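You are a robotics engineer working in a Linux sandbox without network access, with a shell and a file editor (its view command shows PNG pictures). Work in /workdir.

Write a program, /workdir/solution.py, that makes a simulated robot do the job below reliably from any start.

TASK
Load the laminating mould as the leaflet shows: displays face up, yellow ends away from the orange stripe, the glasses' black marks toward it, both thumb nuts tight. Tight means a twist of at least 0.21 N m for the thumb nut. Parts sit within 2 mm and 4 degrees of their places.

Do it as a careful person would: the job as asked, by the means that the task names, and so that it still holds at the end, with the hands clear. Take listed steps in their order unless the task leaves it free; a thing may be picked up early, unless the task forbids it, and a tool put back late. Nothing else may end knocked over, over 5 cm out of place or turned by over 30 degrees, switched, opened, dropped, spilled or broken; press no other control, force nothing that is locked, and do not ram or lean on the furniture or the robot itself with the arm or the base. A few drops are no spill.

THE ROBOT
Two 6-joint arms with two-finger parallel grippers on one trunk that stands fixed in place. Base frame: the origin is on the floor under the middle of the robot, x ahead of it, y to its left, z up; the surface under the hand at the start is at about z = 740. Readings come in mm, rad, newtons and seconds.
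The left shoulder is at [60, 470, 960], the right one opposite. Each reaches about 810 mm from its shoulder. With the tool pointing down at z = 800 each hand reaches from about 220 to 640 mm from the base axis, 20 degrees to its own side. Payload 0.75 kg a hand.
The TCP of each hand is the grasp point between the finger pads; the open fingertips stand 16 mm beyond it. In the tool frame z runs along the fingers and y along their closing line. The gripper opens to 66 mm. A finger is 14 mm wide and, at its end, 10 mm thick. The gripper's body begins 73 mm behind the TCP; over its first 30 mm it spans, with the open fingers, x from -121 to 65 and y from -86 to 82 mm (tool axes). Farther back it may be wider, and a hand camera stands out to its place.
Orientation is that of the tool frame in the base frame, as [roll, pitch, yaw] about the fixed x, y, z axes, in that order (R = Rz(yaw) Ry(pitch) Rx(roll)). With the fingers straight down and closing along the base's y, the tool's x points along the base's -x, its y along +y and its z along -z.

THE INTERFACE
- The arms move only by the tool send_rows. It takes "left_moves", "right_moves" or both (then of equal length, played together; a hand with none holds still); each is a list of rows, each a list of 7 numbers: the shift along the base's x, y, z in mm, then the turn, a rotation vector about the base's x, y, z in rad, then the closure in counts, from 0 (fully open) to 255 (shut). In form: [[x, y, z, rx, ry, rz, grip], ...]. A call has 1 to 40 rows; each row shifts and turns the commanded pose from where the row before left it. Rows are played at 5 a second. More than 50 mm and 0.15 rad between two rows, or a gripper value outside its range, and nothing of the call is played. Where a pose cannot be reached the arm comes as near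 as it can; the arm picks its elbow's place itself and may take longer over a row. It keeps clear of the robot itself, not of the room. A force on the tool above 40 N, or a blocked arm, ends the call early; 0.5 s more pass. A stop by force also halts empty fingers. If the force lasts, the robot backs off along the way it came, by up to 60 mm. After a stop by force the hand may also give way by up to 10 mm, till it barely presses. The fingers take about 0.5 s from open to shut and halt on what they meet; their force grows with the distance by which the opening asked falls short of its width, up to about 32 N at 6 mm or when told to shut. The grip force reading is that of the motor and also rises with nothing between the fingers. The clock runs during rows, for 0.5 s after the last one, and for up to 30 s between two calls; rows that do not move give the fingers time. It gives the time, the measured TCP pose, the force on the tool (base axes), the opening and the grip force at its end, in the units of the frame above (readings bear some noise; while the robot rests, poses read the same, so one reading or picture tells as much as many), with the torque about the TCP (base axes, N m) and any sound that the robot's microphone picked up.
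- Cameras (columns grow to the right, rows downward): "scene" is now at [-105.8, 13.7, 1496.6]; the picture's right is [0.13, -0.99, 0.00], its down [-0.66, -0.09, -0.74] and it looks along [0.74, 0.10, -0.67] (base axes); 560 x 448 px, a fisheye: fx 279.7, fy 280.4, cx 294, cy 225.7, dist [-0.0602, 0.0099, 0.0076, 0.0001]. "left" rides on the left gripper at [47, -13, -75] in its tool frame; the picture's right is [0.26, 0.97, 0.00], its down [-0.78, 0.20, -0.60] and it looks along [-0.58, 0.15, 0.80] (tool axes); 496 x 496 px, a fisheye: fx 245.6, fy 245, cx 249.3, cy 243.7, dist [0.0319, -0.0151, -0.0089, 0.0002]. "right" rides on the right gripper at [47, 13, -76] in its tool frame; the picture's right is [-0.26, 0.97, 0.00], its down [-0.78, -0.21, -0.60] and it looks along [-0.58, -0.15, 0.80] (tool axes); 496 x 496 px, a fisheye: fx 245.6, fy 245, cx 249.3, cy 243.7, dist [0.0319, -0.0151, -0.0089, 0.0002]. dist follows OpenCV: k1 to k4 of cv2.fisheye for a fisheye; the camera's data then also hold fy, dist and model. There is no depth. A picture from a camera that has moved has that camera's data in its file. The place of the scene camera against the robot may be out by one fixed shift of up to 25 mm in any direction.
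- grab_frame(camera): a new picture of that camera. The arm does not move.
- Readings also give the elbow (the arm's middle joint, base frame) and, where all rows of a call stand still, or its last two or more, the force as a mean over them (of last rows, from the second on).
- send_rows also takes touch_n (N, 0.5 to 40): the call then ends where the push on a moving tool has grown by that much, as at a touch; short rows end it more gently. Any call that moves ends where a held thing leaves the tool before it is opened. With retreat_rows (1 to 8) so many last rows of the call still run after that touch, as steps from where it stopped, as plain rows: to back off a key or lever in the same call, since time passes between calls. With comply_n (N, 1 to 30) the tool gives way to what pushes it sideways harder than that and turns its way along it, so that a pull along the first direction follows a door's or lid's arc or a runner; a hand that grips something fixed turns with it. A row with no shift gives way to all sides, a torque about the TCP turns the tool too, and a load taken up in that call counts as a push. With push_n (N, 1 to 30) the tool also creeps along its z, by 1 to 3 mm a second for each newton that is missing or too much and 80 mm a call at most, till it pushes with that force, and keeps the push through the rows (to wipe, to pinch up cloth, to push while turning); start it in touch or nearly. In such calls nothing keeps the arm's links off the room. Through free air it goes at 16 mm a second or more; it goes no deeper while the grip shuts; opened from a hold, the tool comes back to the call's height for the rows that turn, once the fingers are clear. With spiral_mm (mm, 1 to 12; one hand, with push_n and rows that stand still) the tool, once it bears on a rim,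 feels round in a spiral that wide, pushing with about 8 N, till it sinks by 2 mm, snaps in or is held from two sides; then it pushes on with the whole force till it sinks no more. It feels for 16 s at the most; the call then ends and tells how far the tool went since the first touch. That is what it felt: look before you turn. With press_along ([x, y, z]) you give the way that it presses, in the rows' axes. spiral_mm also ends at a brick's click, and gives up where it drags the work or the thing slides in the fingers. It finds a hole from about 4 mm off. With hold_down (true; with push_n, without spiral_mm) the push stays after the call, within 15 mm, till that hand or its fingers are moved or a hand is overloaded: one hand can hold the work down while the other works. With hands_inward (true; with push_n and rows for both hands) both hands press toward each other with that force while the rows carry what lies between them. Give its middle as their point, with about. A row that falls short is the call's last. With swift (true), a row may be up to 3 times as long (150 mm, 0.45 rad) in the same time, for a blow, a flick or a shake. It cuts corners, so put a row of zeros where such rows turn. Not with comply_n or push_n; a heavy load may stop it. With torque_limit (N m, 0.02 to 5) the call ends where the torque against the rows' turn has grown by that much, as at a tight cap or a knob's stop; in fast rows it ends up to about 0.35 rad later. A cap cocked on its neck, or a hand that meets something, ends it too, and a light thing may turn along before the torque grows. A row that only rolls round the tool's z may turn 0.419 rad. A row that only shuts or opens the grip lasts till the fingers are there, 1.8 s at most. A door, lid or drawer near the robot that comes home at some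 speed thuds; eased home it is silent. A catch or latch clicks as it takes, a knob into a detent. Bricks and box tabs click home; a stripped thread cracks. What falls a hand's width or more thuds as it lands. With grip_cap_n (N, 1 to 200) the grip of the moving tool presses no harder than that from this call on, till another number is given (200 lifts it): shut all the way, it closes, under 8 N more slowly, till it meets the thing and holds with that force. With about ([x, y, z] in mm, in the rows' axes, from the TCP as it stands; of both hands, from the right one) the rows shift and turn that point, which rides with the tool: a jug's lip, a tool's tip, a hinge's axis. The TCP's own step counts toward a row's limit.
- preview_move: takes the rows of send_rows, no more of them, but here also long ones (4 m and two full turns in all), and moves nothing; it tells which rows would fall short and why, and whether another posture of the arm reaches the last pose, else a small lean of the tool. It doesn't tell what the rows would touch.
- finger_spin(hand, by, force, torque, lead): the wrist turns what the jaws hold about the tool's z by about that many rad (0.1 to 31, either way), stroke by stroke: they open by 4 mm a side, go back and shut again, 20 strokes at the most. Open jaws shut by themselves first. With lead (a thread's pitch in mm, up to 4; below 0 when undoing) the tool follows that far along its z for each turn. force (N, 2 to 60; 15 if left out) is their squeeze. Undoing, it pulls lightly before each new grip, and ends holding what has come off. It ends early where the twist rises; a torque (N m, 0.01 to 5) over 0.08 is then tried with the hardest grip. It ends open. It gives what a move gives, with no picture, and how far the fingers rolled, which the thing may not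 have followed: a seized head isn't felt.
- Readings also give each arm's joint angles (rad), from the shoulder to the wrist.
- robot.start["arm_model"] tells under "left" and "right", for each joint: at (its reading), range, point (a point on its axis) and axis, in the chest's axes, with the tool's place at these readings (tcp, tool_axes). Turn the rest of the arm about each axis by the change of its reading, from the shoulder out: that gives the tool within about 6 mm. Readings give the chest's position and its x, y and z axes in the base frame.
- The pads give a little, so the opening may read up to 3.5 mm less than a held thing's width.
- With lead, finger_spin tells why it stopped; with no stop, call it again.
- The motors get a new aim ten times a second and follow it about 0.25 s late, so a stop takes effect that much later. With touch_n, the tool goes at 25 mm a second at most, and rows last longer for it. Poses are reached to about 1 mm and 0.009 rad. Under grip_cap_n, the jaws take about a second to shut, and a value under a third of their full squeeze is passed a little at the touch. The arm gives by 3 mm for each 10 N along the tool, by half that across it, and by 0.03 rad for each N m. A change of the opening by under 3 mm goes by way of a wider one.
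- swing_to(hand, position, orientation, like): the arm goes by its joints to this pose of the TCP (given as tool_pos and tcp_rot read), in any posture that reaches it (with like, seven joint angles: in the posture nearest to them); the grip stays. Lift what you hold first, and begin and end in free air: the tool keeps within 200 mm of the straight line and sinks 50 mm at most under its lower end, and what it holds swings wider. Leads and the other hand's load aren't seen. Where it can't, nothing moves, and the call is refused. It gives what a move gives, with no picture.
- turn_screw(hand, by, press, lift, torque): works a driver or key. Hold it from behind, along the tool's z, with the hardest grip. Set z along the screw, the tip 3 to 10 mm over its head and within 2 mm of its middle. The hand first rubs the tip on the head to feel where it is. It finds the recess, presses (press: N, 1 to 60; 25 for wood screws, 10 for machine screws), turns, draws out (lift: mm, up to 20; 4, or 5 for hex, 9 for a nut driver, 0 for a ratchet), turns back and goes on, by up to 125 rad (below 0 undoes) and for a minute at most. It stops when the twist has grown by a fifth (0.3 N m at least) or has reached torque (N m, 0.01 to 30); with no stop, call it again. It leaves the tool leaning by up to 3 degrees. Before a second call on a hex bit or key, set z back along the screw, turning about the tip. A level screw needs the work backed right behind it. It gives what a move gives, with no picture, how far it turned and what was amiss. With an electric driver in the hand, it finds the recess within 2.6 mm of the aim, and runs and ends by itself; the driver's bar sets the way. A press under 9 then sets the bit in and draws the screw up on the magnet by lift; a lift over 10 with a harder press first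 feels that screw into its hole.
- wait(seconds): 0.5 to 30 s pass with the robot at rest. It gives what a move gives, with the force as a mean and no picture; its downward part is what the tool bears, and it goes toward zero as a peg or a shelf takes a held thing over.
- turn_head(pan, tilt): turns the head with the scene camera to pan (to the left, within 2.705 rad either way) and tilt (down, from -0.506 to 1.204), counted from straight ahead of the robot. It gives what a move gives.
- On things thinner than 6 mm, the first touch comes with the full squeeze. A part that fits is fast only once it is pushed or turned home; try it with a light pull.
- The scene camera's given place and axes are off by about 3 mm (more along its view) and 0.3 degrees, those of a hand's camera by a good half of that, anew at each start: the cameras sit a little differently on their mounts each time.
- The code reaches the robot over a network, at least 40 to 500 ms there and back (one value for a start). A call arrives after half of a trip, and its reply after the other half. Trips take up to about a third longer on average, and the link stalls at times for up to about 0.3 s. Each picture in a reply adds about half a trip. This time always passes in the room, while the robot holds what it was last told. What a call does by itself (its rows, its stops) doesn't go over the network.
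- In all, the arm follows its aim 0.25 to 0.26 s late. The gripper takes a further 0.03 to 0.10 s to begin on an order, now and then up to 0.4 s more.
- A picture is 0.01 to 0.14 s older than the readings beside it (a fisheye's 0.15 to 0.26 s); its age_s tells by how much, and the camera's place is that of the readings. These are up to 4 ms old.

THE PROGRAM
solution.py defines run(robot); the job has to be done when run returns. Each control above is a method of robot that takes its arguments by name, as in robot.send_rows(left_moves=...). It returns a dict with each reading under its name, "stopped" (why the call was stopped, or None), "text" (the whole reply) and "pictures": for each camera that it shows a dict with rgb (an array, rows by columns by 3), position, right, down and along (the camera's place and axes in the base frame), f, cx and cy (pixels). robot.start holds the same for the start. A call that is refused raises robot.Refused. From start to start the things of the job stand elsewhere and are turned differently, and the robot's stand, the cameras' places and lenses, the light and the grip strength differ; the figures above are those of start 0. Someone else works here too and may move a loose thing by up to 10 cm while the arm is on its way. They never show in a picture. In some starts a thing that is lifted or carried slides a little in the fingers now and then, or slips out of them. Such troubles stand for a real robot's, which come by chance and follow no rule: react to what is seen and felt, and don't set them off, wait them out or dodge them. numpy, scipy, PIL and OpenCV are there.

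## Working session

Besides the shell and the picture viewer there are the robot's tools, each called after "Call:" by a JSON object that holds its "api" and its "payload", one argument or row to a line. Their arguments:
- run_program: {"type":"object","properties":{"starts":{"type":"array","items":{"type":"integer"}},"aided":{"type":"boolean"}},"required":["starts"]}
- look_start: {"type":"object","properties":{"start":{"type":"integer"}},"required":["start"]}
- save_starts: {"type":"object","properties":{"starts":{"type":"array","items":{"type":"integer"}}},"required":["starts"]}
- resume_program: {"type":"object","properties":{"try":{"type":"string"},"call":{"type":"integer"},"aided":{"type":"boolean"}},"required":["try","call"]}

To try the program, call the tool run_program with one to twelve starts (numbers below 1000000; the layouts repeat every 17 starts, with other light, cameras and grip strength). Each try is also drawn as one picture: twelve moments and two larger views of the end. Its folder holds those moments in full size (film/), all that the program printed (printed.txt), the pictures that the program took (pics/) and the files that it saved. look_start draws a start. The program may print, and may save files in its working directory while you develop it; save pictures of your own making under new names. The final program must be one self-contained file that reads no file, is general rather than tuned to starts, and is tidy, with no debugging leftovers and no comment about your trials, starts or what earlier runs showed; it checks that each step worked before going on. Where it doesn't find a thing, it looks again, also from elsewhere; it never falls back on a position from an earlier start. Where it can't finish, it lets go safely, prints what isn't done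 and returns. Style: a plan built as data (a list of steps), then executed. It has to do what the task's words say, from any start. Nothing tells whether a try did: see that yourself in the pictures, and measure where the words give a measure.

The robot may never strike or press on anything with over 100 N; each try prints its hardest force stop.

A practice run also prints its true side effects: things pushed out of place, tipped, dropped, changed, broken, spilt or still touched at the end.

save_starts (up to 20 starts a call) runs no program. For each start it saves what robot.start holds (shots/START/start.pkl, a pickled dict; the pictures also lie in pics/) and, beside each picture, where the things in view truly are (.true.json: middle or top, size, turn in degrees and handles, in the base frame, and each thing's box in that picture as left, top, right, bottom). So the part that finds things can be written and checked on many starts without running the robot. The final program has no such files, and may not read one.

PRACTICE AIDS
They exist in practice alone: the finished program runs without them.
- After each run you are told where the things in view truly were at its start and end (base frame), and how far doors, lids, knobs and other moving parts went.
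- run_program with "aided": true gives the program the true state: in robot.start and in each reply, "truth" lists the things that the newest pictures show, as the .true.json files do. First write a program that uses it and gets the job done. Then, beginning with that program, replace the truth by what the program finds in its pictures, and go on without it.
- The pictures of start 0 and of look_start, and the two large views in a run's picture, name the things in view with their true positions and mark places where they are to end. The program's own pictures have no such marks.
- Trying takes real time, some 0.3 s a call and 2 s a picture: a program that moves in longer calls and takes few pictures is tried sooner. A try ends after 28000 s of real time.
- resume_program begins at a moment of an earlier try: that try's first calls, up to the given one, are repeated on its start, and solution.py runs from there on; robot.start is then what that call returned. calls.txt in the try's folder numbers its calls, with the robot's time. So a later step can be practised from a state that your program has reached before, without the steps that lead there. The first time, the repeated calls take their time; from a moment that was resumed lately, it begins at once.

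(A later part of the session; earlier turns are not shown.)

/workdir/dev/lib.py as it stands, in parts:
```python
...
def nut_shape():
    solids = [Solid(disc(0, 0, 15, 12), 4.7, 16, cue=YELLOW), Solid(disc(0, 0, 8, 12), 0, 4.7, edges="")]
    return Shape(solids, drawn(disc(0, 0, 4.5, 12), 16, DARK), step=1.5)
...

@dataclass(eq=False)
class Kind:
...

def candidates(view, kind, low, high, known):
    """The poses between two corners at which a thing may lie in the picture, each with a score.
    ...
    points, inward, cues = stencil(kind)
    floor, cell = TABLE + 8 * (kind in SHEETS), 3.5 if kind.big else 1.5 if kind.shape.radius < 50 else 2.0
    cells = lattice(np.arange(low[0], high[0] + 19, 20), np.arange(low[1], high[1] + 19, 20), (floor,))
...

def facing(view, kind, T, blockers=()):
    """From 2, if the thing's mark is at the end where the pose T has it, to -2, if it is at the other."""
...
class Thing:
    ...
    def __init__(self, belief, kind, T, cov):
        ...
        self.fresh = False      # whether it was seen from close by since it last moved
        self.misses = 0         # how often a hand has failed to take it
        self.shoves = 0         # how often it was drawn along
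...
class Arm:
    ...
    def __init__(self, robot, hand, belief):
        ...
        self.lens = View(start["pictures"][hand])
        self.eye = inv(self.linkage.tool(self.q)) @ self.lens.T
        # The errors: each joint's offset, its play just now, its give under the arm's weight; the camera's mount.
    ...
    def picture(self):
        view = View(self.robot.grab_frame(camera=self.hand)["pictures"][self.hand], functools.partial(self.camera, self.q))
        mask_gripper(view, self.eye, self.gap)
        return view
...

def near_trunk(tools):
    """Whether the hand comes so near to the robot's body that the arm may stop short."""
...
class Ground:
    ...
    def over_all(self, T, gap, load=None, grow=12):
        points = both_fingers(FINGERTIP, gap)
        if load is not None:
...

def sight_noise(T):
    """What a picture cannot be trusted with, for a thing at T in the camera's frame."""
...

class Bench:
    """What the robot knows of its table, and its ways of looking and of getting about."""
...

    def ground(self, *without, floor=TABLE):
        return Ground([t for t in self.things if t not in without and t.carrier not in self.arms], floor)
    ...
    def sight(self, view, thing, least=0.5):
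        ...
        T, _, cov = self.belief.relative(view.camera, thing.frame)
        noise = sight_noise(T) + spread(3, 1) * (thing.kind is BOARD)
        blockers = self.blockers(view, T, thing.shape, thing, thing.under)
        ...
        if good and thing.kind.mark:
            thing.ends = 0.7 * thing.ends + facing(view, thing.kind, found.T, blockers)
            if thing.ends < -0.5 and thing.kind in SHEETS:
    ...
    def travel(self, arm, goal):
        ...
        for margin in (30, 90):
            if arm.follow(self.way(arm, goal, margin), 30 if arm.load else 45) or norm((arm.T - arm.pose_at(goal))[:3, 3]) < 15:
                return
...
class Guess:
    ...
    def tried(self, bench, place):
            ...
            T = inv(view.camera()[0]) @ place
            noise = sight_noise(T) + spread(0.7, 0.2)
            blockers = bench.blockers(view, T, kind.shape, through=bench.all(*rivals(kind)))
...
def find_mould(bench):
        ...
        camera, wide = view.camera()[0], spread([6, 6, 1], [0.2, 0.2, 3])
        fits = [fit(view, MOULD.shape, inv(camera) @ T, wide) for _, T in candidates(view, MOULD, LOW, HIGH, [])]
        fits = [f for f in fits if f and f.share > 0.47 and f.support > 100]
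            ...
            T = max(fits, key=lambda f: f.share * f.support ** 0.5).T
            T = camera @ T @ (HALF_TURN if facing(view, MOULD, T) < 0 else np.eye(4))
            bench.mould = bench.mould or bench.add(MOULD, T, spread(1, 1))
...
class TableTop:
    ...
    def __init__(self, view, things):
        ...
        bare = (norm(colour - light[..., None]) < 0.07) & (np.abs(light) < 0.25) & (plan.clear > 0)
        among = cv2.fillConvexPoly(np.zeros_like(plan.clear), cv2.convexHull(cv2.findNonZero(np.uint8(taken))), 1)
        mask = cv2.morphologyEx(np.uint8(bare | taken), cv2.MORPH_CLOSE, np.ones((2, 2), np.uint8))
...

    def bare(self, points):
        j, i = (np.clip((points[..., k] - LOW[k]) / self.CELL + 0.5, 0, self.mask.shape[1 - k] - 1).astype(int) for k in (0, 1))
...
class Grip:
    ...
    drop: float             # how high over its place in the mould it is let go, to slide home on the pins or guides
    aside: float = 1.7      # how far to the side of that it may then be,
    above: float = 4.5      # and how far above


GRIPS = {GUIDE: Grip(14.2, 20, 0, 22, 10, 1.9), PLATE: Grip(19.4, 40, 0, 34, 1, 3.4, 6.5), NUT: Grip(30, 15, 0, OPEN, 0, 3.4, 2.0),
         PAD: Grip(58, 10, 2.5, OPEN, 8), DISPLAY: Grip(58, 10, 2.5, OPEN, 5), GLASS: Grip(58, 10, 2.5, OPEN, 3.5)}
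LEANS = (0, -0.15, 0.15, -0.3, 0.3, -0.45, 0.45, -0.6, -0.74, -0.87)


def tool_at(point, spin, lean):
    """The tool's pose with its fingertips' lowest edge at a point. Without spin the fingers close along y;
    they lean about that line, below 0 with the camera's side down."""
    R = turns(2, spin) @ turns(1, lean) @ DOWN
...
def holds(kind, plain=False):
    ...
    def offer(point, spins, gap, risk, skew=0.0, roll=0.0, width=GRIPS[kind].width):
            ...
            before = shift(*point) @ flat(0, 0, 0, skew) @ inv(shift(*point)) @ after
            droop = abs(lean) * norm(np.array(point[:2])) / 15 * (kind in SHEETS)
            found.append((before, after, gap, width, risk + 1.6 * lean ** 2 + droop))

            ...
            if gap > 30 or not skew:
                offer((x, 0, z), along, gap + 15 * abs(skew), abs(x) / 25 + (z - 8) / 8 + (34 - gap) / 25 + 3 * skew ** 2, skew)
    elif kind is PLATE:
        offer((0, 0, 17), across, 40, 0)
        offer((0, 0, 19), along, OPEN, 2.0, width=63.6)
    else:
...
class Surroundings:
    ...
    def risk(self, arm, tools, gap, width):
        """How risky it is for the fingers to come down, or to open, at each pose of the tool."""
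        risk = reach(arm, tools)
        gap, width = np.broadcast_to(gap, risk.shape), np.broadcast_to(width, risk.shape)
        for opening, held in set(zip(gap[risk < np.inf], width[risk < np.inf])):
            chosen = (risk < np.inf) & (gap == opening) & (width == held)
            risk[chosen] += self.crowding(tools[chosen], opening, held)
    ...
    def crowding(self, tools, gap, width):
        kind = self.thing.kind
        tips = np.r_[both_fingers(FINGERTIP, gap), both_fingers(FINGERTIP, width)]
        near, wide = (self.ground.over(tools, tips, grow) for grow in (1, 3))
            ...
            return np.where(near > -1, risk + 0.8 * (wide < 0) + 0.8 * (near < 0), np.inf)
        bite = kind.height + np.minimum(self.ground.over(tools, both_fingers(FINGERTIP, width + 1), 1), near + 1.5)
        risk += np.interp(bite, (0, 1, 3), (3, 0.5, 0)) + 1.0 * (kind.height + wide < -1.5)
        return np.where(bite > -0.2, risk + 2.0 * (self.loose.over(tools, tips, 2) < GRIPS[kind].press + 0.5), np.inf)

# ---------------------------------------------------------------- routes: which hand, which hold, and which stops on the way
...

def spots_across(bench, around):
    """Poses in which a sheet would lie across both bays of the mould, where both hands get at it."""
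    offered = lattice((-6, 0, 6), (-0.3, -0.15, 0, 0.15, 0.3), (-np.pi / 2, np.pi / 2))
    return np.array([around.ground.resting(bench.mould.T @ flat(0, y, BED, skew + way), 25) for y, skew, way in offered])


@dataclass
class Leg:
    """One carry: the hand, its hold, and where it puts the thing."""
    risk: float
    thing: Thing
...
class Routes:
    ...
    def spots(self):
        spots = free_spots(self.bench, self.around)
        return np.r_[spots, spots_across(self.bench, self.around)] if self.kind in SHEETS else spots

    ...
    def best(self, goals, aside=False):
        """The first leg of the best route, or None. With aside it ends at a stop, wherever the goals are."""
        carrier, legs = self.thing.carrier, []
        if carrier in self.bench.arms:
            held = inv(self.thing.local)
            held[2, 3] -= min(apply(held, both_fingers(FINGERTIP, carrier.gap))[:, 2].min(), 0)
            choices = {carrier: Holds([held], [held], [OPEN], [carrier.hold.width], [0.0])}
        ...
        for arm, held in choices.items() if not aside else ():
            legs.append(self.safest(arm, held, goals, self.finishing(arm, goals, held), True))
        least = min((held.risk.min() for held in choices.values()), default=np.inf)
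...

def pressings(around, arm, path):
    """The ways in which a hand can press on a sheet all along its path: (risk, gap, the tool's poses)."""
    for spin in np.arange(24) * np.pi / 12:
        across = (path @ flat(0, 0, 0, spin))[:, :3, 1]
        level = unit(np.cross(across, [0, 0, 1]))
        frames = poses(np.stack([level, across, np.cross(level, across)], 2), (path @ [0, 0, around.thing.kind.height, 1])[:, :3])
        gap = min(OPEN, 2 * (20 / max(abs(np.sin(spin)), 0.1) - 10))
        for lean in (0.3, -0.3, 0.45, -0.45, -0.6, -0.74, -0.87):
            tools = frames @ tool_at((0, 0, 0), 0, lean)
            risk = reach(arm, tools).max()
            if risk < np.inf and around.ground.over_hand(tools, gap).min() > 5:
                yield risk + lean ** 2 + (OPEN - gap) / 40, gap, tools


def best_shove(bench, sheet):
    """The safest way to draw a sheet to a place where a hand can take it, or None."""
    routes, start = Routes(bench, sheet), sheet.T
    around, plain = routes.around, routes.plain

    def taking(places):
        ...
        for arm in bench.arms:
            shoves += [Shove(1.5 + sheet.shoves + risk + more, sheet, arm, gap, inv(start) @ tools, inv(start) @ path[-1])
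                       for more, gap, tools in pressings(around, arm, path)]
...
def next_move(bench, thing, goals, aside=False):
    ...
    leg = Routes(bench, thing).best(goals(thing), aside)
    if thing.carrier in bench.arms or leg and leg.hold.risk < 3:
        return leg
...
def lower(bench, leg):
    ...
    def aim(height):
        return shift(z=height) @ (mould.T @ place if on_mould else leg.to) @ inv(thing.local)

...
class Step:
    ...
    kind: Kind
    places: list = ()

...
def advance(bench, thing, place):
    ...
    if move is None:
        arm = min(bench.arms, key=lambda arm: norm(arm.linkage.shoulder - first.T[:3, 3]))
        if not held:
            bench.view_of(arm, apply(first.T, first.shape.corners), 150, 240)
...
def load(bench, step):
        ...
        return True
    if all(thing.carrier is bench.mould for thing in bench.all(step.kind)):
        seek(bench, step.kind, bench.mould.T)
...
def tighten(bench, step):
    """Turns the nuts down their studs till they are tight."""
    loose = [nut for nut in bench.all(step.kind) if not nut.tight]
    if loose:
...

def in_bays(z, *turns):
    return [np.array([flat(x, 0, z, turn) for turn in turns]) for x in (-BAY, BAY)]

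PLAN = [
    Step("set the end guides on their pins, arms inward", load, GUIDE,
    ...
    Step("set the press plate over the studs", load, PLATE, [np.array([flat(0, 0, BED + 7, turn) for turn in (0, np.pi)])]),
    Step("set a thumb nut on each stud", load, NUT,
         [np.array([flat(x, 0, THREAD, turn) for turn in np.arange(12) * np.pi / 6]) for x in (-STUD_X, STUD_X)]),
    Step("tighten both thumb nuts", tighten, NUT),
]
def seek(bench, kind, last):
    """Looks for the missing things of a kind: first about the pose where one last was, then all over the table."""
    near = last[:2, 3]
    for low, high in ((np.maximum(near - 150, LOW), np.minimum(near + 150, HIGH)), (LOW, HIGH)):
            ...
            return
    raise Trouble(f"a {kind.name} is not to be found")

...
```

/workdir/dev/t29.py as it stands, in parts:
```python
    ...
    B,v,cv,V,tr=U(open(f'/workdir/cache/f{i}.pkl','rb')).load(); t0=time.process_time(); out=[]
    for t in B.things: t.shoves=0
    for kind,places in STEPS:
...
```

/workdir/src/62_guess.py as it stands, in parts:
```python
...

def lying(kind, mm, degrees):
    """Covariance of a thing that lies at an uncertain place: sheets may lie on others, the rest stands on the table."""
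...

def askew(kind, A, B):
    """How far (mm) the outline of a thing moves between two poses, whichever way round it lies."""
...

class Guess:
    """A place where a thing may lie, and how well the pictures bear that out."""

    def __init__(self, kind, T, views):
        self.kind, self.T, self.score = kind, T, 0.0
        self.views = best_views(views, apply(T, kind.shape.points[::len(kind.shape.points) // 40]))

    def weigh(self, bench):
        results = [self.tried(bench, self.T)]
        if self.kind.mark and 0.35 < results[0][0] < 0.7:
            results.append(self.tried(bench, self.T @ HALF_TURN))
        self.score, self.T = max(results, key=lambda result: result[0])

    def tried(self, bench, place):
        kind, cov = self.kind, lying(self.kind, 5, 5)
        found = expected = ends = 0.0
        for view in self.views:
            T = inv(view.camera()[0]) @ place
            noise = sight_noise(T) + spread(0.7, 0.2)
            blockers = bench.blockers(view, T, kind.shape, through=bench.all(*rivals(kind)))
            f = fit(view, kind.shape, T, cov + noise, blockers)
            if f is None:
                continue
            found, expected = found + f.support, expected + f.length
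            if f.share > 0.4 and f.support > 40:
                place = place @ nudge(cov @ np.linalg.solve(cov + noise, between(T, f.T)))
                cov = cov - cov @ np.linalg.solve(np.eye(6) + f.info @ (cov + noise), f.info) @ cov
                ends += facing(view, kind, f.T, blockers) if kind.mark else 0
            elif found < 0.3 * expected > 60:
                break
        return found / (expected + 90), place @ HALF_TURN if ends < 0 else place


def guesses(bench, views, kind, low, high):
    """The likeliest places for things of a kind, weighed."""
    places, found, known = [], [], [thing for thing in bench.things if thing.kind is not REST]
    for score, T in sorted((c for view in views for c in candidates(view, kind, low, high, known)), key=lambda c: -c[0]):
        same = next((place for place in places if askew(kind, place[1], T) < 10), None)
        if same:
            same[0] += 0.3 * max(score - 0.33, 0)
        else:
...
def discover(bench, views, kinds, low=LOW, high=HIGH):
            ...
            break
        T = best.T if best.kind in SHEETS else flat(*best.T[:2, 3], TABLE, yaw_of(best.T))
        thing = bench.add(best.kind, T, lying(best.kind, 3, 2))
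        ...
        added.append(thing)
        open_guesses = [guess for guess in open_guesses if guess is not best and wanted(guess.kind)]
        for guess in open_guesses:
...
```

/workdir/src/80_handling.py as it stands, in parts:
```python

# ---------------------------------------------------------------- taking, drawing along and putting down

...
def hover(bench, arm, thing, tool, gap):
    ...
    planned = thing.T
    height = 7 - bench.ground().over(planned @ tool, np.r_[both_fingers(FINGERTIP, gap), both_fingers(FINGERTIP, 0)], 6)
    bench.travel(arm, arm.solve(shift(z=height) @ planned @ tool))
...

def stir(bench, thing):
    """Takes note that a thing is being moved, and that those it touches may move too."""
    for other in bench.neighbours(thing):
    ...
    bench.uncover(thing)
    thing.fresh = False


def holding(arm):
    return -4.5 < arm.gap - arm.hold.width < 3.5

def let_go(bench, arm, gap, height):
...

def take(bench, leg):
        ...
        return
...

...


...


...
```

View /workdir/pics/a.png

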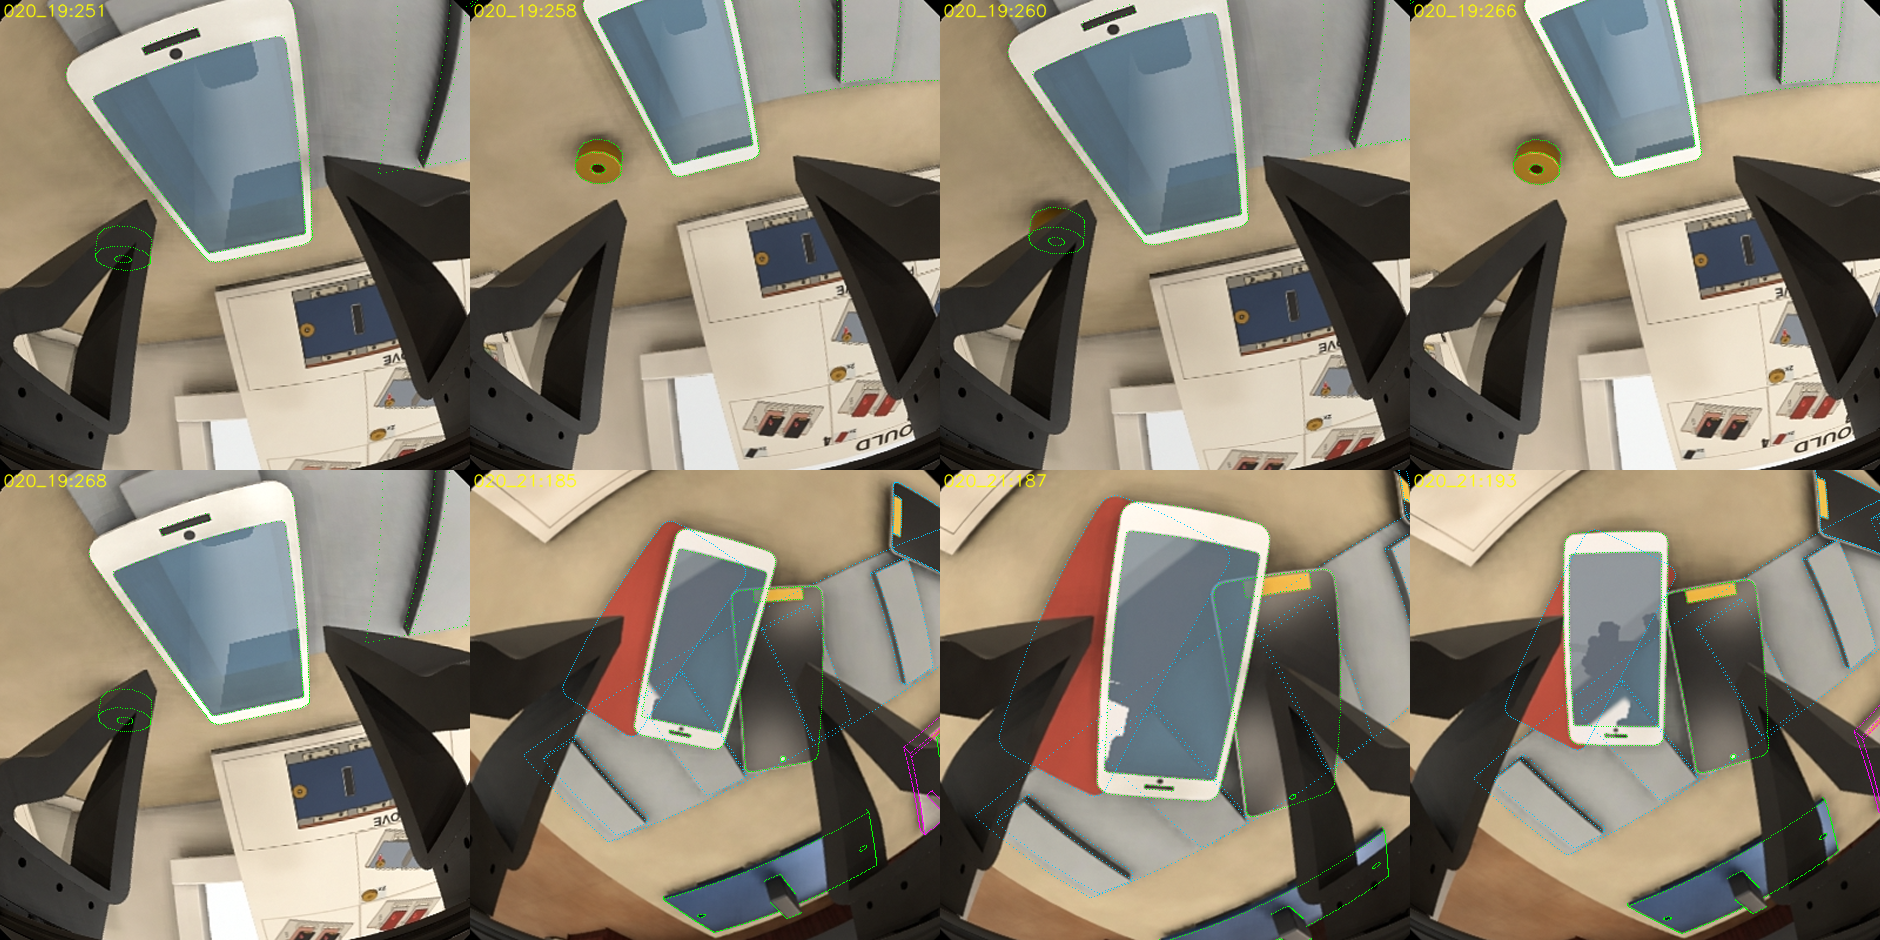

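```bash
cd /workdir/dev && python seat.py 020 nut,gui | cut -c1-150 | tail -48
```

```text
020_17 gui 0.6,0.1|14-36 t0; gui 0.5,-0.5|14-36 t0; gui 0.5,0.5|14-36 t0; gui 0.9,0.3|14-36 t0; nut 1.7,-2.0|49-65 t0!; nut 1.1,-1.5|49-65 t0; nut 3.1
020_19 gui 0.9,0.2|14-36 t0; gui 1.4,1.0|14-36 t0; gui 0.5,0.1|14-36 t0; gui 0.8,-0.0|14-36 t0; nut 0.6,-1.5|49-65 t0; nut 0.8,0.1|50-66 t0
020_20 gui 0.6,-0.4|14-36 t0; gui 1.5,0.8|14-36 t0; gui 1.5,1.9|14-36 t0
020_21 gui 1.0,1.1|14-36 t0; gui 0.8,0.1|14-36 t0; gui 0.7,0.6|14-36 t0; gui 1.3,-0.4|14-36 t0; nut 3.7,-1.6|49-65 t0!; nut 2.6,-1.8|49-65 t0!; nut 2.
020_22 gui 0.5,0.7|14-36 t0; gui 0.9,2.1|14-36 t0; gui 1.7,1.2|14-36 t0; gui 1.0,0.8|14-36 t0
020_23 gui 0.9,1.0|14-36 t0; gui 0.5,1.2|14-36 t0; gui 0.6,0.9|14-36 t0; gui 1.6,2.9|14-36 t0!; gui 0.6,0.5|14-36 t0
020_24 gui 1.0,1.2|14-36 t0; gui 0.6,2.1|14-36 t0; gui 3.3,5.7|15-45 t17!; gui 0.4,-0.3|14-36 t0; gui 0.3,0.1|14-36 t0; nut 0.8,-0.0|49-65 t0; nut 2.4
020_25 gui 1.4,0.8|14-36 t0; gui 1.0,1.3|14-36 t0; gui 0.4,1.5|14-36 t0; gui 1.3,1.9|14-36 t0
```

```bash
cd /workdir/dev && cat > e1.py <<'E'
from ed import *
# parts
sub('25','Solid(disc(0, 0, 15, 12), 4.7, 16, cue=YELLOW), Solid(disc(0, 0, 8, 12)','Solid(disc(0, 0, 14.88, 12), 4.7, 16, cue=YELLOW), Solid(disc(0, 0, 6.5, 12)')
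# noise
cut('60','def sight_noise','class Bench','''def sight_noise(T, shape):
    """What a picture cannot be trusted with, for a shape at T in the camera's frame."""
    way, far = unit(inv(T)[:3, 3]), norm(T[:3, 3])
    noise = spread(0.05 + 0.0012 * far, 0.15)
    noise[:3, :3] += np.outer(way, way) * far ** 2 * (0.004 ** 2 + (0.0012 * far / shape.radius) ** 2)
    return noise


''')
sub('60','sight_noise(T) + spread(3, 1)','sight_noise(T, thing.shape) + spread(3, 1)')
sub('62','sight_noise(T) + spread(0.7','sight_noise(T, kind.shape) + spread(0.7')
sub('60','30 if arm.load else 45)','45 if not arm.load else 18 if arm.load.kind is PLATE else 30)')
# picture while moving
sub('50','''        view = View(self.robot.grab_frame(camera=self.hand)["pictures"][self.hand], functools.partial(self.camera, self.q))
        mask_gripper''','''        """A picture of the hand's camera, taken once the arm has come to rest."""
        for _ in range(3):
            view = View(self.robot.grab_frame(camera=self.hand)["pictures"][self.hand], functools.partial(self.camera, self.q))
            note('cam', norm(between(self.linkage.tool(self.q) @ self.mount, view.T)[:3])) if norm(between(self.linkage.tool(self.q) @ self.mount, view.T)[:3]) > 3 else 0
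            if norm(between(self.linkage.tool(self.q) @ self.mount, view.T)[:3]) < 5:
                break
            self.take(self.robot.wait(seconds=0.5))
        mask_gripper''')
sub('50','self.eye = inv(self.linkage.tool(self.q)) @ self.lens.T','self.eye = self.mount = inv(self.linkage.tool(self.q)) @ self.lens.T')
# holds
cut('70','    aside: float = 1.7','def tool_at','''    aside: float = 1.7      # how far to the side of that it may then be,
    above: float = 4.5      # and how far above
    seat: tuple = (2.2, 2.8)    # how far to the side of its place and above it the pictures may show it in the end


GRIPS = {GUIDE: Grip(14.2, 20, 0, 22, 10, 1.9), PLATE: Grip(19.4, 40, 0, 34, 1, 3.4, 6.5, (3.2, 3.2)),
         NUT: Grip(29.8, 15, 0, OPEN, 0, 3.0, 1.7, (3.0, 2.5)), PAD: Grip(58, 10, 2.5, OPEN, 8, seat=(2.5, 3.5)),
         DISPLAY: Grip(58, 10, 2.5, OPEN, 5, seat=(2.2, 3.3)), GLASS: Grip(58, 10, 2.5, OPEN, 3.5, seat=(2.2, 2.4))}
LEANS = (0, -0.15, 0.15, -0.3, 0.3, -0.45, 0.45, -0.6, -0.74, -0.87)


''')
sub('70','''            droop = abs(lean) * norm(np.array(point[:2])) / 15 * (kind in SHEETS)
            found.append((before, after, gap, width, risk + 1.6 * lean ** 2 + droop))''','''            droop = abs(lean) * norm(np.array(point[:2])) / 15 * (kind in SHEETS)
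            found.append((before, after, gap, width, risk + (8 if kind is PLATE else 1.6) * lean ** 2 + droop))''')
sub('70','''3 * skew ** 2, skew)
''','''3 * skew ** 2, skew)
        for x, z, skew in itertools.product((-33.2, 33.2), (8, 12), (0, -0.3, 0.3)):
            offer((x, 7, z), along, 48, 2.6 + (z - 8) / 8 + 3 * skew ** 2, skew, width=28.1)
''')
sub('70','offer((0, 0, 19), along, OPEN, 2.0, width=63.6)','offer((0, 0, 19), along, OPEN, 3.5, width=63.6)')
sub('70','''        risk = reach(arm, tools)
''','''        risk = reach(arm, tools)
        if self.thing.kind is PLATE:
            risk += (np.maximum(norm((tools[..., :3, 3] - arm.linkage.shoulder)[..., :2]) - 560, 0) / 50) ** 2
''')
sub('70','''        risk += np.interp(bite, (0, 1, 3), (3, 0.5, 0)) + 1.0 * (kind.height + wide < -1.5)
''','''        risk += np.interp(bite, (0, 1, 3), (3, 0.5, 0)) + 1.0 * (kind.height + wide < -1.5)
        risk += np.interp(bite, (2.2, 3.5), (2, 0)) * np.abs(tools[:, 2, 0])
''')
# routes
cut('72','def spots_across','@dataclass','''def spots_across(bench, around):
    """Poses in which a sheet or the plate would lie crosswise on the mould, where both hands get at it."""
    ways = (-np.pi / 2, np.pi / 2)
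    if around.thing.kind is PLATE:
        return np.array([bench.mould.T @ flat(x, 0, DECK + GUIDE.height, way) for x, way in lattice((-30, -15, 0, 15, 30), ways)])
    offered = lattice((-6, 0, 6), (-0.3, -0.15, 0, 0.15, 0.3), ways)
    return np.array([around.ground.resting(bench.mould.T @ flat(0, y, BED, skew + way), 25) for y, skew, way in offered])


''')
sub('72','if self.kind in SHEETS else spots','if self.kind in (PLATE, *SHEETS) else spots')
# table top
cut('65','        among = cv2.fill','    def bare','''        x, y, width, height = cv2.boundingRect(np.uint8(taken))
        among = cv2.rectangle(np.zeros_like(plan.clear), (x - 3, y - 3), (x + width + 15, y + height + 3), 1, -1)
        mask = cv2.morphologyEx(np.uint8(bare | taken), cv2.MORPH_CLOSE, np.ones((2, 2), np.uint8))
        self.mask = cv2.erode(mask, np.ones((5, 5), np.uint8), borderValue=0) & among > 0

''')
sub('74','''    routes, start = Routes(bench, sheet), sheet.T
    around, plain = routes.around, routes.plain
''','''    routes = Routes(bench, sheet)
    around, plain, start = routes.around, routes.plain, routes.around.ground.resting(sheet.T, 100)
''')
sub('74','inv(start) @ tools, inv(start) @ path[-1])','inv(sheet.T) @ tools, inv(sheet.T) @ path[-1])')
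sub('74','leg and leg.hold.risk < 3:','leg and leg.hold.risk < 2.5:')
E
python e1.py && python build.py && cat > t44.py <<'E'
from cache import *
from top import top
ims=[]
for i in (1,3,8,13):
    B,v,cv,V,tr=U(open(f'/workdir/cache/f{i}.pkl','rb')).load()
    v.known_ridges={}
    B.top=TableTop(v,B.things); top(B,k=0.62); ims.append(cv2.imread('../pics/a.png'))
cv2.imwrite('../pics/a.png',np.vstack([np.hstack(ims[:2]),np.hstack(ims[2:])]))
E
python t44.py
```

```text
(no output)
```

View /workdir/pics/a.png

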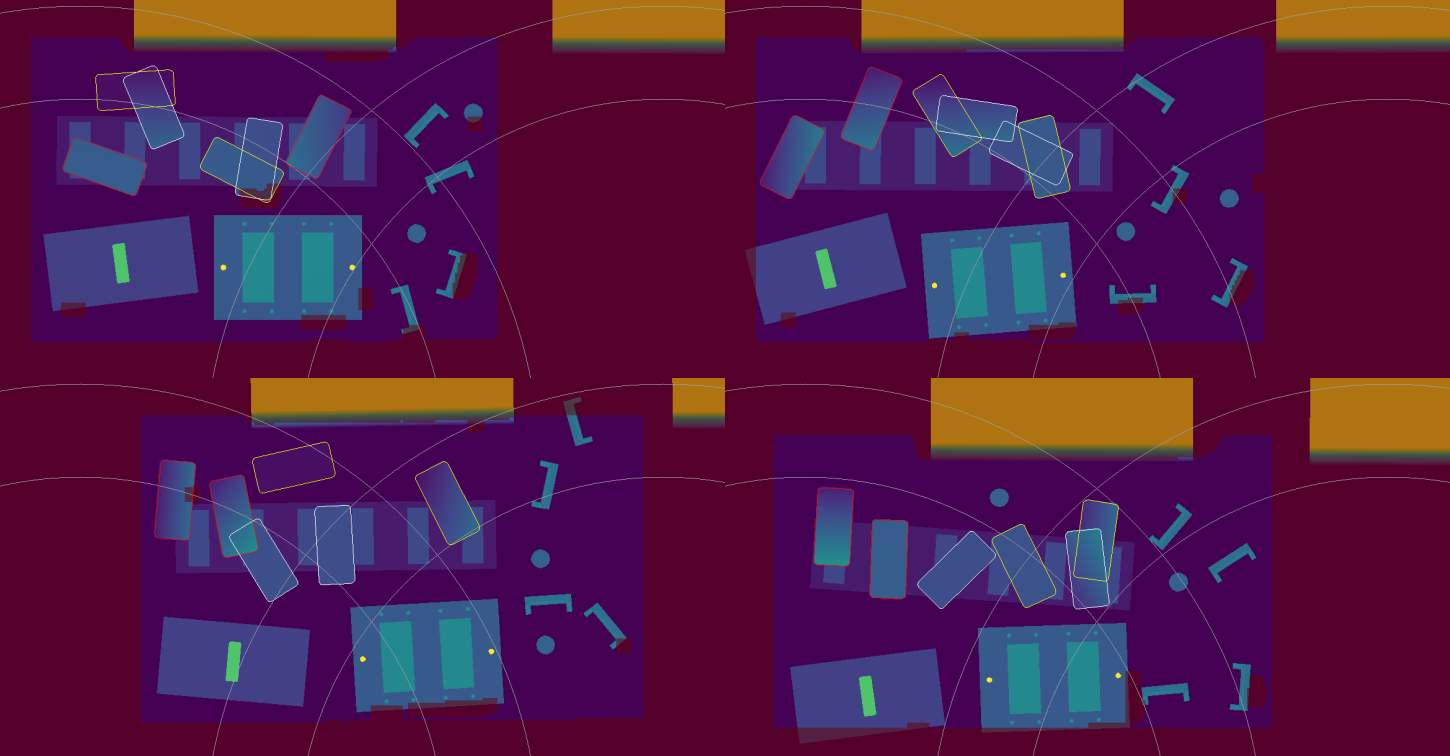

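```bash
cd /workdir/dev && cat > e2.py <<'E'
from ed import *
cut('80','def take(bench','    stir(bench, thing)\n    height = max','''def take(bench, leg):
    arm, thing, hold, grip = leg.arm, leg.thing, leg.hold, GRIPS[leg.thing.kind]
    height = hover(bench, arm, thing, hold.before, hold.gap)
    if height is None:
        return
    tool, depth = thing.T @ hold.before, grip.press
    if thing.kind in SHEETS:
        depth += np.clip(bench.ground(thing).over(tool, fingertips(hold.gap, hold.width), 1), 0, 2.5) + min(thing.misses, 1)
    arm.follow(arm.line(shift(z=-depth) @ tool), 6, free=not grip.press)
    note('down', depth, between(tool, arm.T) * D6, arm.reply[arm.hand + '_ft_force'])
    down = arm.T[2, 3] - tool[2, 3] < 6
    if down:
        arm.jaws(0, 6, grip_cap_n=grip.force)
    note('closed', arm.gap, arm.reply[arm.hand + '_grip_force'], between(tool, arm.T) * D6)
    arm.hold = hold
    if not (down and -4.5 < arm.gap - hold.width < 3.5):
        thing.loosen([4, 4, 1], [1, 1, 5])
        thing.fresh, thing.misses = False, thing.misses + 1
        let_go(bench, arm, hold.gap, height + 10)
        raise Trouble(f"the fingers missed the {thing.kind.name}")
''')
cut('80','def holding(arm)','def let_go')
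sub('80','np.r_[both_fingers(FINGERTIP, gap), both_fingers(FINGERTIP, 0)], 6)','fingertips(gap, 0), 6)')
sub('80','both_fingers(FINGERTIP, arm.gap - 3)','fingertips(arm.gap - 3)')
sub('70','np.r_[both_fingers(FINGERTIP, gap), both_fingers(FINGERTIP, width)]','fingertips(gap, width)')
sub('70','both_fingers(FINGERTIP, width + 1)','fingertips(width + 1)')
sub('72','both_fingers(FINGERTIP, carrier.gap)','fingertips(carrier.gap)')
sub('55','points = both_fingers(FINGERTIP, gap)','points = fingertips(gap)')
sub('55','def near_trunk','''def fingertips(*gaps):
    return np.vstack([both_fingers(FINGERTIP, gap) for gap in gaps])


def near_trunk''')
cut('80','def misplaced','def lower','''def misplaced(thing, T):
    """How far the underside of a thing is from the pose T, at the worst: to the side, and above it."""
    under, D = skin(thing.shape), inv(T) @ thing.T
    off = apply(D @ flat(0, 0, 0, -yaw_of(D) * (thing.kind is NUT)), under) - under
    return norm(off[:, :2]).max(), off[:, 2].max()


def feel_for_stud(arm):
    """Presses a nut lightly on the end of its stud, feels round till it sinks, and takes the strain off the arm."""
    arm.stay(3, push_n=5, spiral_mm=2.5)
    note('spiral', arm.reply['text'].split('\\n')[-1], arm.reply[arm.hand + '_ft_force'])
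    arm.stay(8, comply_n=1)
    note('complied', arm.reply[arm.hand + '_ft_force'])


''')
cut('80','    def slid():','# ------------------------------------------------------------'[:20]+'-'*44+'-- tight','''    def slid():
        return norm(between(held, thing.local) * [1, 1, 1, 60, 60, 60]) > (7 if leg.final else 20)

    def seen_off():
        view = watch_load(bench, arm)
        if on_mould:
            see_mould(bench, view)
        note('lowered', drop, between(aim(drop) @ thing.local, thing.T) * D6, *misplaced(thing, aim(drop) @ thing.local), arm.reply[arm.hand + '_ft_force'])
        return misplaced(thing, aim(drop) @ thing.local)

    height = max(4 - ground.over(leg.to, skin(thing.shape), 4), 8)
    drop = max(grip.drop if leg.final else 1.5, 0.5 - ground.over(aim(0), fingertips(arm.gap - 3), 0))
    for back in (0, 50):
        bench.travel(arm, arm.solve(shift(*back * unit(aim(0)[:3, 0] * [-1, -1, 0])) @ aim(height + 4 + back / 2)))
        view = watch_load(bench, arm)
        for rest in bench.all(REST) * (not on_mould):
            bench.sight(view, rest)
        if not on_mould or see_mould(bench, view):
            break
    else:
        raise Lost(mould)
    lead = np.array([0, 0, -1.5 * (thing.kind is NUT and leg.final)])
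    for attempt in range(6):
        if slid():
            return None
        off = arm.settle(aim(height), 1.0 if leg.final else 2.5)
        note('settled', off)
        if off > 4:
            continue
        arm.follow(arm.line(shift(*lead) @ aim(drop)), 4, free=False)
        aside, above = seen_off()
        lead += 0.6 * np.clip((aim(drop) - arm.T)[:3, 3], -3, 3) * [1, 1, 0.5]
        if leg.final and thing.kind is NUT and aside < 2.5 and above > grip.above:
            feel_for_stud(arm)
            aside, above = seen_off()
        if not leg.final or aside < grip.aside and above < grip.above:
            return place
        arm.follow(arm.line(aim(height + 2)), 4)
    raise Trouble(f"the {thing.kind.name} did not go in")


def put(bench, leg):
    arm, thing, grip = leg.arm, leg.thing, GRIPS[leg.thing.kind]
    place = lower(bench, leg)
    if place is None:
        return
    let_go(bench, arm, min(grip.release - grip.width + arm.hold.width, OPEN), 50)
    thing.misses = thing.shoves = 0
    if leg.final:
        thing.hand_to(bench.mould)
        thing.put(place, [1.5, 1.5, 2], [1.5, 1.5, 2 + 10 * (thing.kind is NUT)])
        thing.hand_to(None)
    else:
        thing.put(leg.to, *(([2, 2, 1], [1.5, 1.5, 3]) if thing.kind in SHEETS else ([2, 2, 0.3], [0.3, 0.3, 3])))
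        look_at(bench, arm, thing)


def check_seat(bench, thing, place):
    """Makes sure that a thing sits in its place, from up to three sides; from then on it counts as a part of the mould."""
    arm, mould, limits = bench.arm_for(thing), bench.mould, np.array(GRIPS[thing.kind].seat)
    view, earlier = look_at(bench, arm, thing), [arm.q]
    while True:
        see_mould(bench, view)
        T = min(place, key=lambda T: norm(between(mould.T @ T, thing.T)[3:]))
        off = np.array(misplaced(thing, mould.T @ T))
        note('seat', thing.kind.name, between(mould.T @ T, thing.T) * D6, off)
        if (off < limits - 0.7).all() or len(earlier) == 3:
            break
        view = bench.view_of(arm, apply(thing.T, thing.shape.corners), 110 + thing.shape.radius / 2, 170 + thing.shape.radius / 2, earlier)
        earlier.append(arm.q)
        recognise(bench, view, thing)
    if (off > limits).any():
        thing.seat_failed = True
        raise Trouble(f"the {thing.kind.name} is not seated")
    thing.hand_to(mould)
    bench.belief.measure(mould.frame, thing.frame, T, spread([0.5, 0.5, 0.3], [0.2, 0.2, 30 if thing.kind is NUT else 0.4]))


''')
sub('80','''    thing.fresh = False


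def let_go''','''    thing.fresh = thing.seat_failed = False


def let_go''')
sub('45','''        self.misses = 0 ''','''        self.seat_failed = False    # whether it was seen not to sit right, where it lies now
        self.misses = 0 ''')
sub('60','''    def ground(self''','''    def arm_for(self, thing):
        """The arm that is at a thing, or else the one that is nearer to it."""
        return min(self.arms, key=lambda arm: (norm((arm.T - thing.T)[:3, 3]) > 150, norm(arm.linkage.shoulder - thing.T[:3, 3])))

    def ground(self''')
sub('85','        arm = min(bench.arms, key=lambda arm: norm(arm.linkage.shoulder - first.T[:3, 3]))\n','        arm = bench.arm_for(first)\n')
sub('85','''    if all(thing.carrier is bench.mould for''','''    for thing, place in itertools.product(bench.all(step.kind), open_places(bench, step)):
        if not (thing.carrier or thing.seat_failed) and min(norm(misplaced(thing, bench.mould.T @ T)) for T in place) < 6:
            check_seat(bench, thing, place)
            return False
    if all(thing.carrier is bench.mould for''')
E
python e2.py && python build.py && sed -n '/^def lower/,/^def grasp_nut/p' ../src/80_handling.py | tail -22
```

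```text
        see_mould(bench, view)
        T = min(place, key=lambda T: norm(between(mould.T @ T, thing.T)[3:]))
        off = np.array(misplaced(thing, mould.T @ T))
        note('seat', thing.kind.name, between(mould.T @ T, thing.T) * D6, off)
        if (off < limits - 0.7).all() or len(earlier) == 3:
            break
        view = bench.view_of(arm, apply(thing.T, thing.shape.corners), 110 + thing.shape.radius / 2, 170 + thing.shape.radius / 2, earlier)
        earlier.append(arm.q)
        recognise(bench, view, thing)
    if (off > limits).any():
        thing.seat_failed = True
        raise Trouble(f"the {thing.kind.name} is not seated")
    thing.hand_to(mould)
    bench.belief.measure(mould.frame, thing.frame, T, spread([0.5, 0.5, 0.3], [0.2, 0.2, 30 if thing.kind is NUT else 0.4]))


# ---------------------------------------------------------------- tightening a nut

TIGHT, WRIST_FRICTION = 0.21, 0.16      # N m; the wrist's friction shows in the twist that is read


def grasp_nut(bench, nut):
```

```bash
cd /workdir/dev && cat > e3.py <<'E'
from ed import *
sub('80','(mould.T @ place if on_mould else leg.to) @ inv(thing.local)','(mould.T @ place if on_mould else leg.to) @ inv(thing.local if leg.final else held)')
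sub('80','spread([0.5, 0.5, 0.3], [0.2, 0.2, 30 if thing.kind is NUT else 0.4]))','spread(*(([0.5, 0.5, 1], [0.2, 0.2, 30]) if thing.kind is NUT else ([0.5, 0.5, 0.3], [0.2, 0.2, 0.4]))))')
sub('85','min(norm(misplaced(thing, bench.mould.T @ T)) for T in place) < 6','min(max(misplaced(thing, bench.mould.T @ T)) for T in place) < 6')
# marks
cut('37','def facing',None,'''def marks(view, kind, T, blockers=()):
    """For the end where the pose T has the thing's mark and for the other: from 1 if the mark shows there to -1 if not; 0 if hidden."""
    on, beside, mix = kind.mark
    verdicts = np.zeros(2)
    for i, end in enumerate((T, T @ HALF_TURN)):
        a, b = apply(end, on), apply(end, beside)
        keep = unhidden(view, a, blockers) & unhidden(view, b, blockers)
        if keep.sum() >= 3:
            near = np.array([view.project(apply(end, on[keep] + [0, y, 0])) for y in (-1.2, 0, 1.2)])
            contrast = np.median((view.sample(near) @ mix).max(0) - view.sample(view.project(b[keep])) @ mix)
            verdicts[i] = np.clip(2 * contrast - 1, -1, 1)
    return verdicts
''')
sub('60','facing(view, thing.kind, found.T, blockers)','marks(view, thing.kind, found.T, blockers) @ [1, -1]')
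sub('65','facing(view, MOULD, T) < 0','marks(view, MOULD, T).argmax()')
sub('37','def candidates(view, kind, low, high, known):','def candidates(view, kind, low, high, known=(), floor=TABLE):')
sub('37','floor, cell = TABLE + 8 *','floor, cell = floor + 8 *')
sub('65','candidates(view, MOULD, LOW, HIGH, [])','candidates(view, MOULD, LOW, HIGH)')
cut('62','def lying','def askew','''def lying(level, mm, degrees):
    """Covariance of a thing that lies at an uncertain place, level on the table or else on other things."""
    z, tilt = (0.2, 0.02) if level else (6, 5)
    return spread([mm, mm, z], [tilt, tilt, degrees])


''')
cut('62','class Guess','def guesses','''class Guess:
    """A place where a thing may lie, and how well the pictures bear that out."""

    def __init__(self, kind, T, views, on_top=False):
        self.kind, self.T, self.score, self.on_top = kind, T, 0.0, on_top
        self.level = kind not in SHEETS and T[2, 3] < TABLE + 1
        self.views = best_views(views, apply(T, kind.shape.points[::len(kind.shape.points) // 40]))

    def weigh(self, bench):
        results = [self.tried(bench, self.T)]
        if self.kind.mark and 0.35 < results[0][0] < 0.7:
            results.append(self.tried(bench, self.T @ HALF_TURN))
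        self.score, self.T = max(results, key=lambda result: result[0])

    def tried(self, bench, place):
        kind, cov = self.kind, lying(self.level, 5, 5)
        found, expected, ends = 0.0, 0.0, np.zeros(2)
        for view in self.views:
            T = inv(view.camera()[0]) @ place
            noise = sight_noise(T, kind.shape) + spread(0.7, 0.2)
            blockers = [] if self.on_top else bench.blockers(view, T, kind.shape, through=bench.all(*rivals(kind)))
            f = fit(view, kind.shape, T, cov + noise, blockers)
            if f is None:
                continue
            found, expected = found + f.support, expected + f.length
            if f.share > 0.4 and f.support > 40:
                place = place @ nudge(cov @ np.linalg.solve(cov + noise, between(T, f.T)))
                cov = cov - cov @ np.linalg.solve(np.eye(6) + f.info @ (cov + noise), f.info) @ cov
                ends += marks(view, kind, f.T, blockers) if kind.mark else 0
            elif found < 0.3 * expected > 60:
                break
        return found / (expected + 90) * (0.65 if ends.max() < 0 else 1), place @ HALF_TURN if ends.argmax() else place

    def adopt(self, bench):
        """Adds the thing to those that are known."""
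        thing = bench.add(self.kind, flat(*self.T[:2, 3], TABLE, yaw_of(self.T)) if self.level else self.T, lying(self.level, 3, 2))
        if self.on_top:
            for other in overlapping(bench, thing):
                other.under.append(thing)
        else:
            thing.under = overlapping(bench, thing)
        for view in self.views:
            bench.sight(view, thing, 0.4)
        return thing


''')
cut('62','        T = best.T if best.kind in SHEETS','        open_guesses = [guess for guess in open','''        added.append(best.adopt(bench))
        stack(bench, views, added[-1])
''')
open('../src/62_guess.py','a').write('''

def discover_on_top(bench, views, kind, low, high):
    """Adds a missing thing that lies on top of whatever is there, be it the mould. Tells whether the pictures show one."""
    ground, under, found = bench.ground(), skin(kind.shape), []
    offered = [c for floor in TABLE + np.array([0, 18, 36]) for view in views for c in candidates(view, kind, low, high, floor=floor)]

    def new(T, others):
        return all(askew(kind, other.T, T) > 10 or abs(other.T[2, 3] - T[2, 3]) > 20 for other in others)

    for _, T in sorted(offered, key=lambda c: -c[0]):
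        rise = (ground.height(apply(T, under)) - under[:, 2]).max() - T[2, 3]
        if len(found) < 12 and abs(rise) < 14 and new(T, bench.all(kind) + found):
            found.append(Guess(kind, ground.resting(T, 25) if kind in SHEETS else shift(z=rise) @ T, views, on_top=True))
            found[-1].weigh(bench)
    best = max((guess for guess in found if new(guess.T, bench.all(kind))), key=lambda guess: guess.score, default=None)
    note('on top', np.array([g.score for g in found]), best and best.T[:3, 3])
    return bool(best and best.score > (0.62 if kind in SHEETS else 0.52) and best.adopt(bench))
''')
cut('85','    near = last[:2, 3]','    raise Trouble(f"a ','''    for far in (50, 150, 1200):
        low, high = np.maximum(last[:2, 3] - far, LOW), np.minimum(last[:2, 3] + far, HIGH)
        views = bench.survey(low, high) + ([bench.overview(0, 0.8)] if kind.big else [])
        if discover_on_top(bench, views, kind, low, high) or far > 50 and discover(bench, views, [kind], low, high):
            return
''')
cut('85','    loose = [nut for nut','def in_bays','''    if not load(bench, step):
        return False
    loose = [nut for nut in bench.all(step.kind) if not nut.tight]
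    if loose:
        stroke(bench, loose[0])
    return not loose


''')
sub('85','''PLAN = [''','''ON_STUDS = [np.array([flat(x, 0, THREAD, turn) for turn in np.arange(12) * np.pi / 6]) for x in (-STUD_X, STUD_X)]
PLAN = [''')
sub('85','''load, NUT,
         [np.array([flat(x, 0, THREAD, turn) for turn in np.arange(12) * np.pi / 6]) for x in (-STUD_X, STUD_X)]),''','load, NUT, ON_STUDS),')
sub('85','tighten, NUT)','tighten, NUT, ON_STUDS)')
sub('85','    places: list = ()','    places: list')
# slipped holds
sub('72','''        carrier, legs = self.thing.carrier, []
''','''        carrier, legs, tipped = self.thing.carrier, [], False
''')
sub('72','''            held[2, 3] -= min(''','''            tipped = norm(held[2, :3] - carrier.hold.after[2, :3]) > 0.11
            held[2, 3] -= min(''')
sub('72','self.finishing(arm, goals, held), True))','self.finishing(arm, goals, held) + 4 * tipped, True))')
cut('74','def pressings','def best_shove','''def pressings(around, arm, path):
    """The ways in which a hand can press on a sheet all along its path: (risk, gap, the tool's poses)."""
    for y, spin in itertools.product((0, -38, 38), np.arange(24) * np.pi / 12):
        across = (path @ flat(0, 0, 0, spin))[:, :3, 1]
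        level = unit(np.cross(across, [0, 0, 1]))
        frames = poses(np.stack([level, across, np.cross(level, across)], 2), (path @ [0, y, around.thing.kind.height, 1])[:, :3])
        gap = min(OPEN, 2 * (20 / max(abs(np.sin(spin)), 0.1) - 10), 2 * ((56 - abs(y)) / max(abs(np.cos(spin)), 0.1) - 10))
        for lean in (0.3, -0.3, 0.45, -0.45, -0.6, -0.74, -0.87):
            tools = frames @ tool_at((0, 0, 0), 0, lean)
            risk = reach(arm, tools).max()
            if risk < np.inf and around.ground.over_hand(tools, gap).min() > 5:
                yield risk + lean ** 2 + (OPEN - gap) / 40 + abs(y) / 20, gap, tools


''')
E
python e3.py && python build.py && sed -i 's/for t in B.things: t.shoves=0/v.known_ridges={}; B.top=TableTop(v,B.things)\n    for t in B.things: t.shoves=0/' t29.py && export OMP_NUM_THREADS=1 OPENBLAS_NUM_THREADS=1 && (python t29.py 0 1 2 3 4 5 6 7 > /tmp/a.txt 2>&1 & python t29.py 8 9 10 11 12 13 15 16 > /tmp/b.txt 2>&1; wait; cat /tmp/a.txt /tmp/b.txt | cut -c1-900)
```

```text
0 33s  pad(609,210)L0.2/2.5l-0.30>(372,-48,27) pad(372,-48)R0.0/0.0 | dis(577,-26)R2.8/3.8l-0.60s6 | gla(647,-120)R2.1/5.3l-0.74s6>(490,-295,0) gla(490,-295)R0.5/0.7 | gla(596,-136)RSHOVE3.8[-28,-21,12]g66 gla(567,-157)R1.1/1.3
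1 30s  gui(611,-82)R3.0/5.3l-0.87s34>(350,-29,0) gui(350,-29)L0.1/0.2 | gla(636,352)L0.2/2.2l0.30>(560,324,11) dis(664,381)LSHOVE4.3[3,-31,12]g66 dis(668,350)L2.0/2.4l0.30
2 26s  pad(640,305)LSHOVE3.3[1,21,-11]g66 pad(642,326)L0.7/1.2l0.30r0.06 | dis(608,7)R3.7/5.8l-0.87
3 37s  gui(500,-124)R0.0/2.2>(311,-13,0) gui(311,-13)L0.0/0.2 | gui(664,-91)R1.4/3.5l-0.74s17 | dis(556,84)L3.8/4.1l0.30 | gla(618,194)LSHOVE5.7[-23,4,14]g66 gla(594,198)L0.5/2.6l-0.45>(513,327,11) dis(623,241)L0.9/1.6l0.45s6 | gla(563,106)LSHOVE3.1[-25,24,-1]g66 gla(537,131)L0.6/0.8l0.15
4 35s  gla(618,274)L0.5/3.2l-0.30>(558,413,11) pad(642,295)L0.7/1.5l0.45 | gla(590,-15)L4.4/6.7l-0.74s12>(538,273,11) dis(598,63)LSHOVE5.4[-4,-57,1]g66 dis(593,5)R1.4/3.8l-0.74>(483,-152,0) dis(483,-152)R0.3/0.4
5 24s  pad(596,244)L0.6/3.0l0.45>(370,-105,27) pad(370,-105)R0.0/0.0 | gla(621,-157)R3.1/6.0l-0.45s12r0.06>(561,-236,11) dis(558,-98)R2.9/3.2l0.30 | gla(623,-117)RSHOVE3.3[-24,-20,18]g66 gla(598,-137)R0.5/1.2l-0.45 | pla(421,166)L0.7/5.1l0.30>(375,-75,35) pla(375,-75)R0.0/0.0
6 32s  pad(591,69)L3.6/4.3l-0.45r-0.06 | dis(574,-8)L2.0/3.1l-0.60 | dis(664,137)LSHOVE6.5[8,95,8]g60 dis(672,232)L2.7/3.6l0.45s6 | gla(651,-73)RSHOVE8.6[17,-74,-41]g60 gla(669,-147)R3.4/4.5l-0.60
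7 24s  gla(547,281)L2.5/4.7l0.15s6>(552,166,11) pad(592,296)L0.2/0.7l-0.30 | dis(563,8)R5.0/6.0l-0.60 | dis(666,107)LSHOVE7.0[1,127,33]g66 dis(668,235)L1.8/2.6l0.45
8 32s  pad(586,222)L1.3/3.6l0.30>(362,-89,27) pad(362,-89)R0.0/0.0 | dis(608,-122)R3.0/3.4l-0.30s6 | dis(665,126)LSHOVE6.0[-3,50,16]g59 dis(662,176)L2.3/4.6l-0.60>(362,-89,29) dis(362,-89)R0.0/0.0 | gla(540,59)L1.8/4.0l-0.45>(362,-89,30) gla(362,-89)R0.0/0.0 | pla(351,223)L0.2/3.6l0.15>(360,-59,35) pla(360,-59)R0.0/0.0
9 47s  dis(492,-44)R3.0/3.2l0.15 | gla(511,33)L3.0/5.1l0.30>(489,188,10) dis(563,-1)RSHOVE3.0[-15,14,-1]g66 dis(547,13)L0.5/1.2l-0.45
10 25s  dis(593,9)R2.4/4.4l-0.87 | dis(594,164)L4.0/4.7l0.45 | gla(637,263)L2.8/3.3l0.30s6
11 22s  gla(645,222)L2.2/4.4l-0.60>(598,375,11) pad(617,280)L0.2/0.7l0.30 | gla(609,34)L4.1/6.3l-0.74s6>(571,271,11) dis(579,-46)R1.8/2.9l-0.60s6r-0.06
12 34s  gla(584,57)L6.2/8.4l-0.60s6r0.12>(526,303,10) dis(624,64)L0.9/2.1l-0.60 | gla(656,-91)RSHOVE9.5[-2,-93,-47]g21 gla(654,-185)R2.7/3.4l0.30
13 28s  gui(516,-214)R0.1/3.2l0.30 | gla(502,15)LSHOVE6.6[-21,-10,3]g66 gla(481,4)L1.3/3.6>(488,381,10) dis(547,1)L1.3/2.0l-0.45s6
15 28s  dis(607,-24)L6.3/8.6l-0.87>(547,264,11) dis(547,264)L0.0/0.2 | dis(658,166)LSHOVE3.4[-49,12,4]g66 dis(609,178)L1.1/1.4l0.15r-0.06 | gla(639,316)LSHOVE2.3[-22,16,-3]g66 gla(616,332)L0.1/0.3
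16 20s  dis(637,192)L2.4/3.9l-0.60s6r-0.06 | dis(632,-25)RSHOVE6.1[-32,-28,-30]g60 dis(600,-53)R2.4/4.7l-0.60>(383,29,29) dis(383,29)L0.0/0.2l-0.15
```

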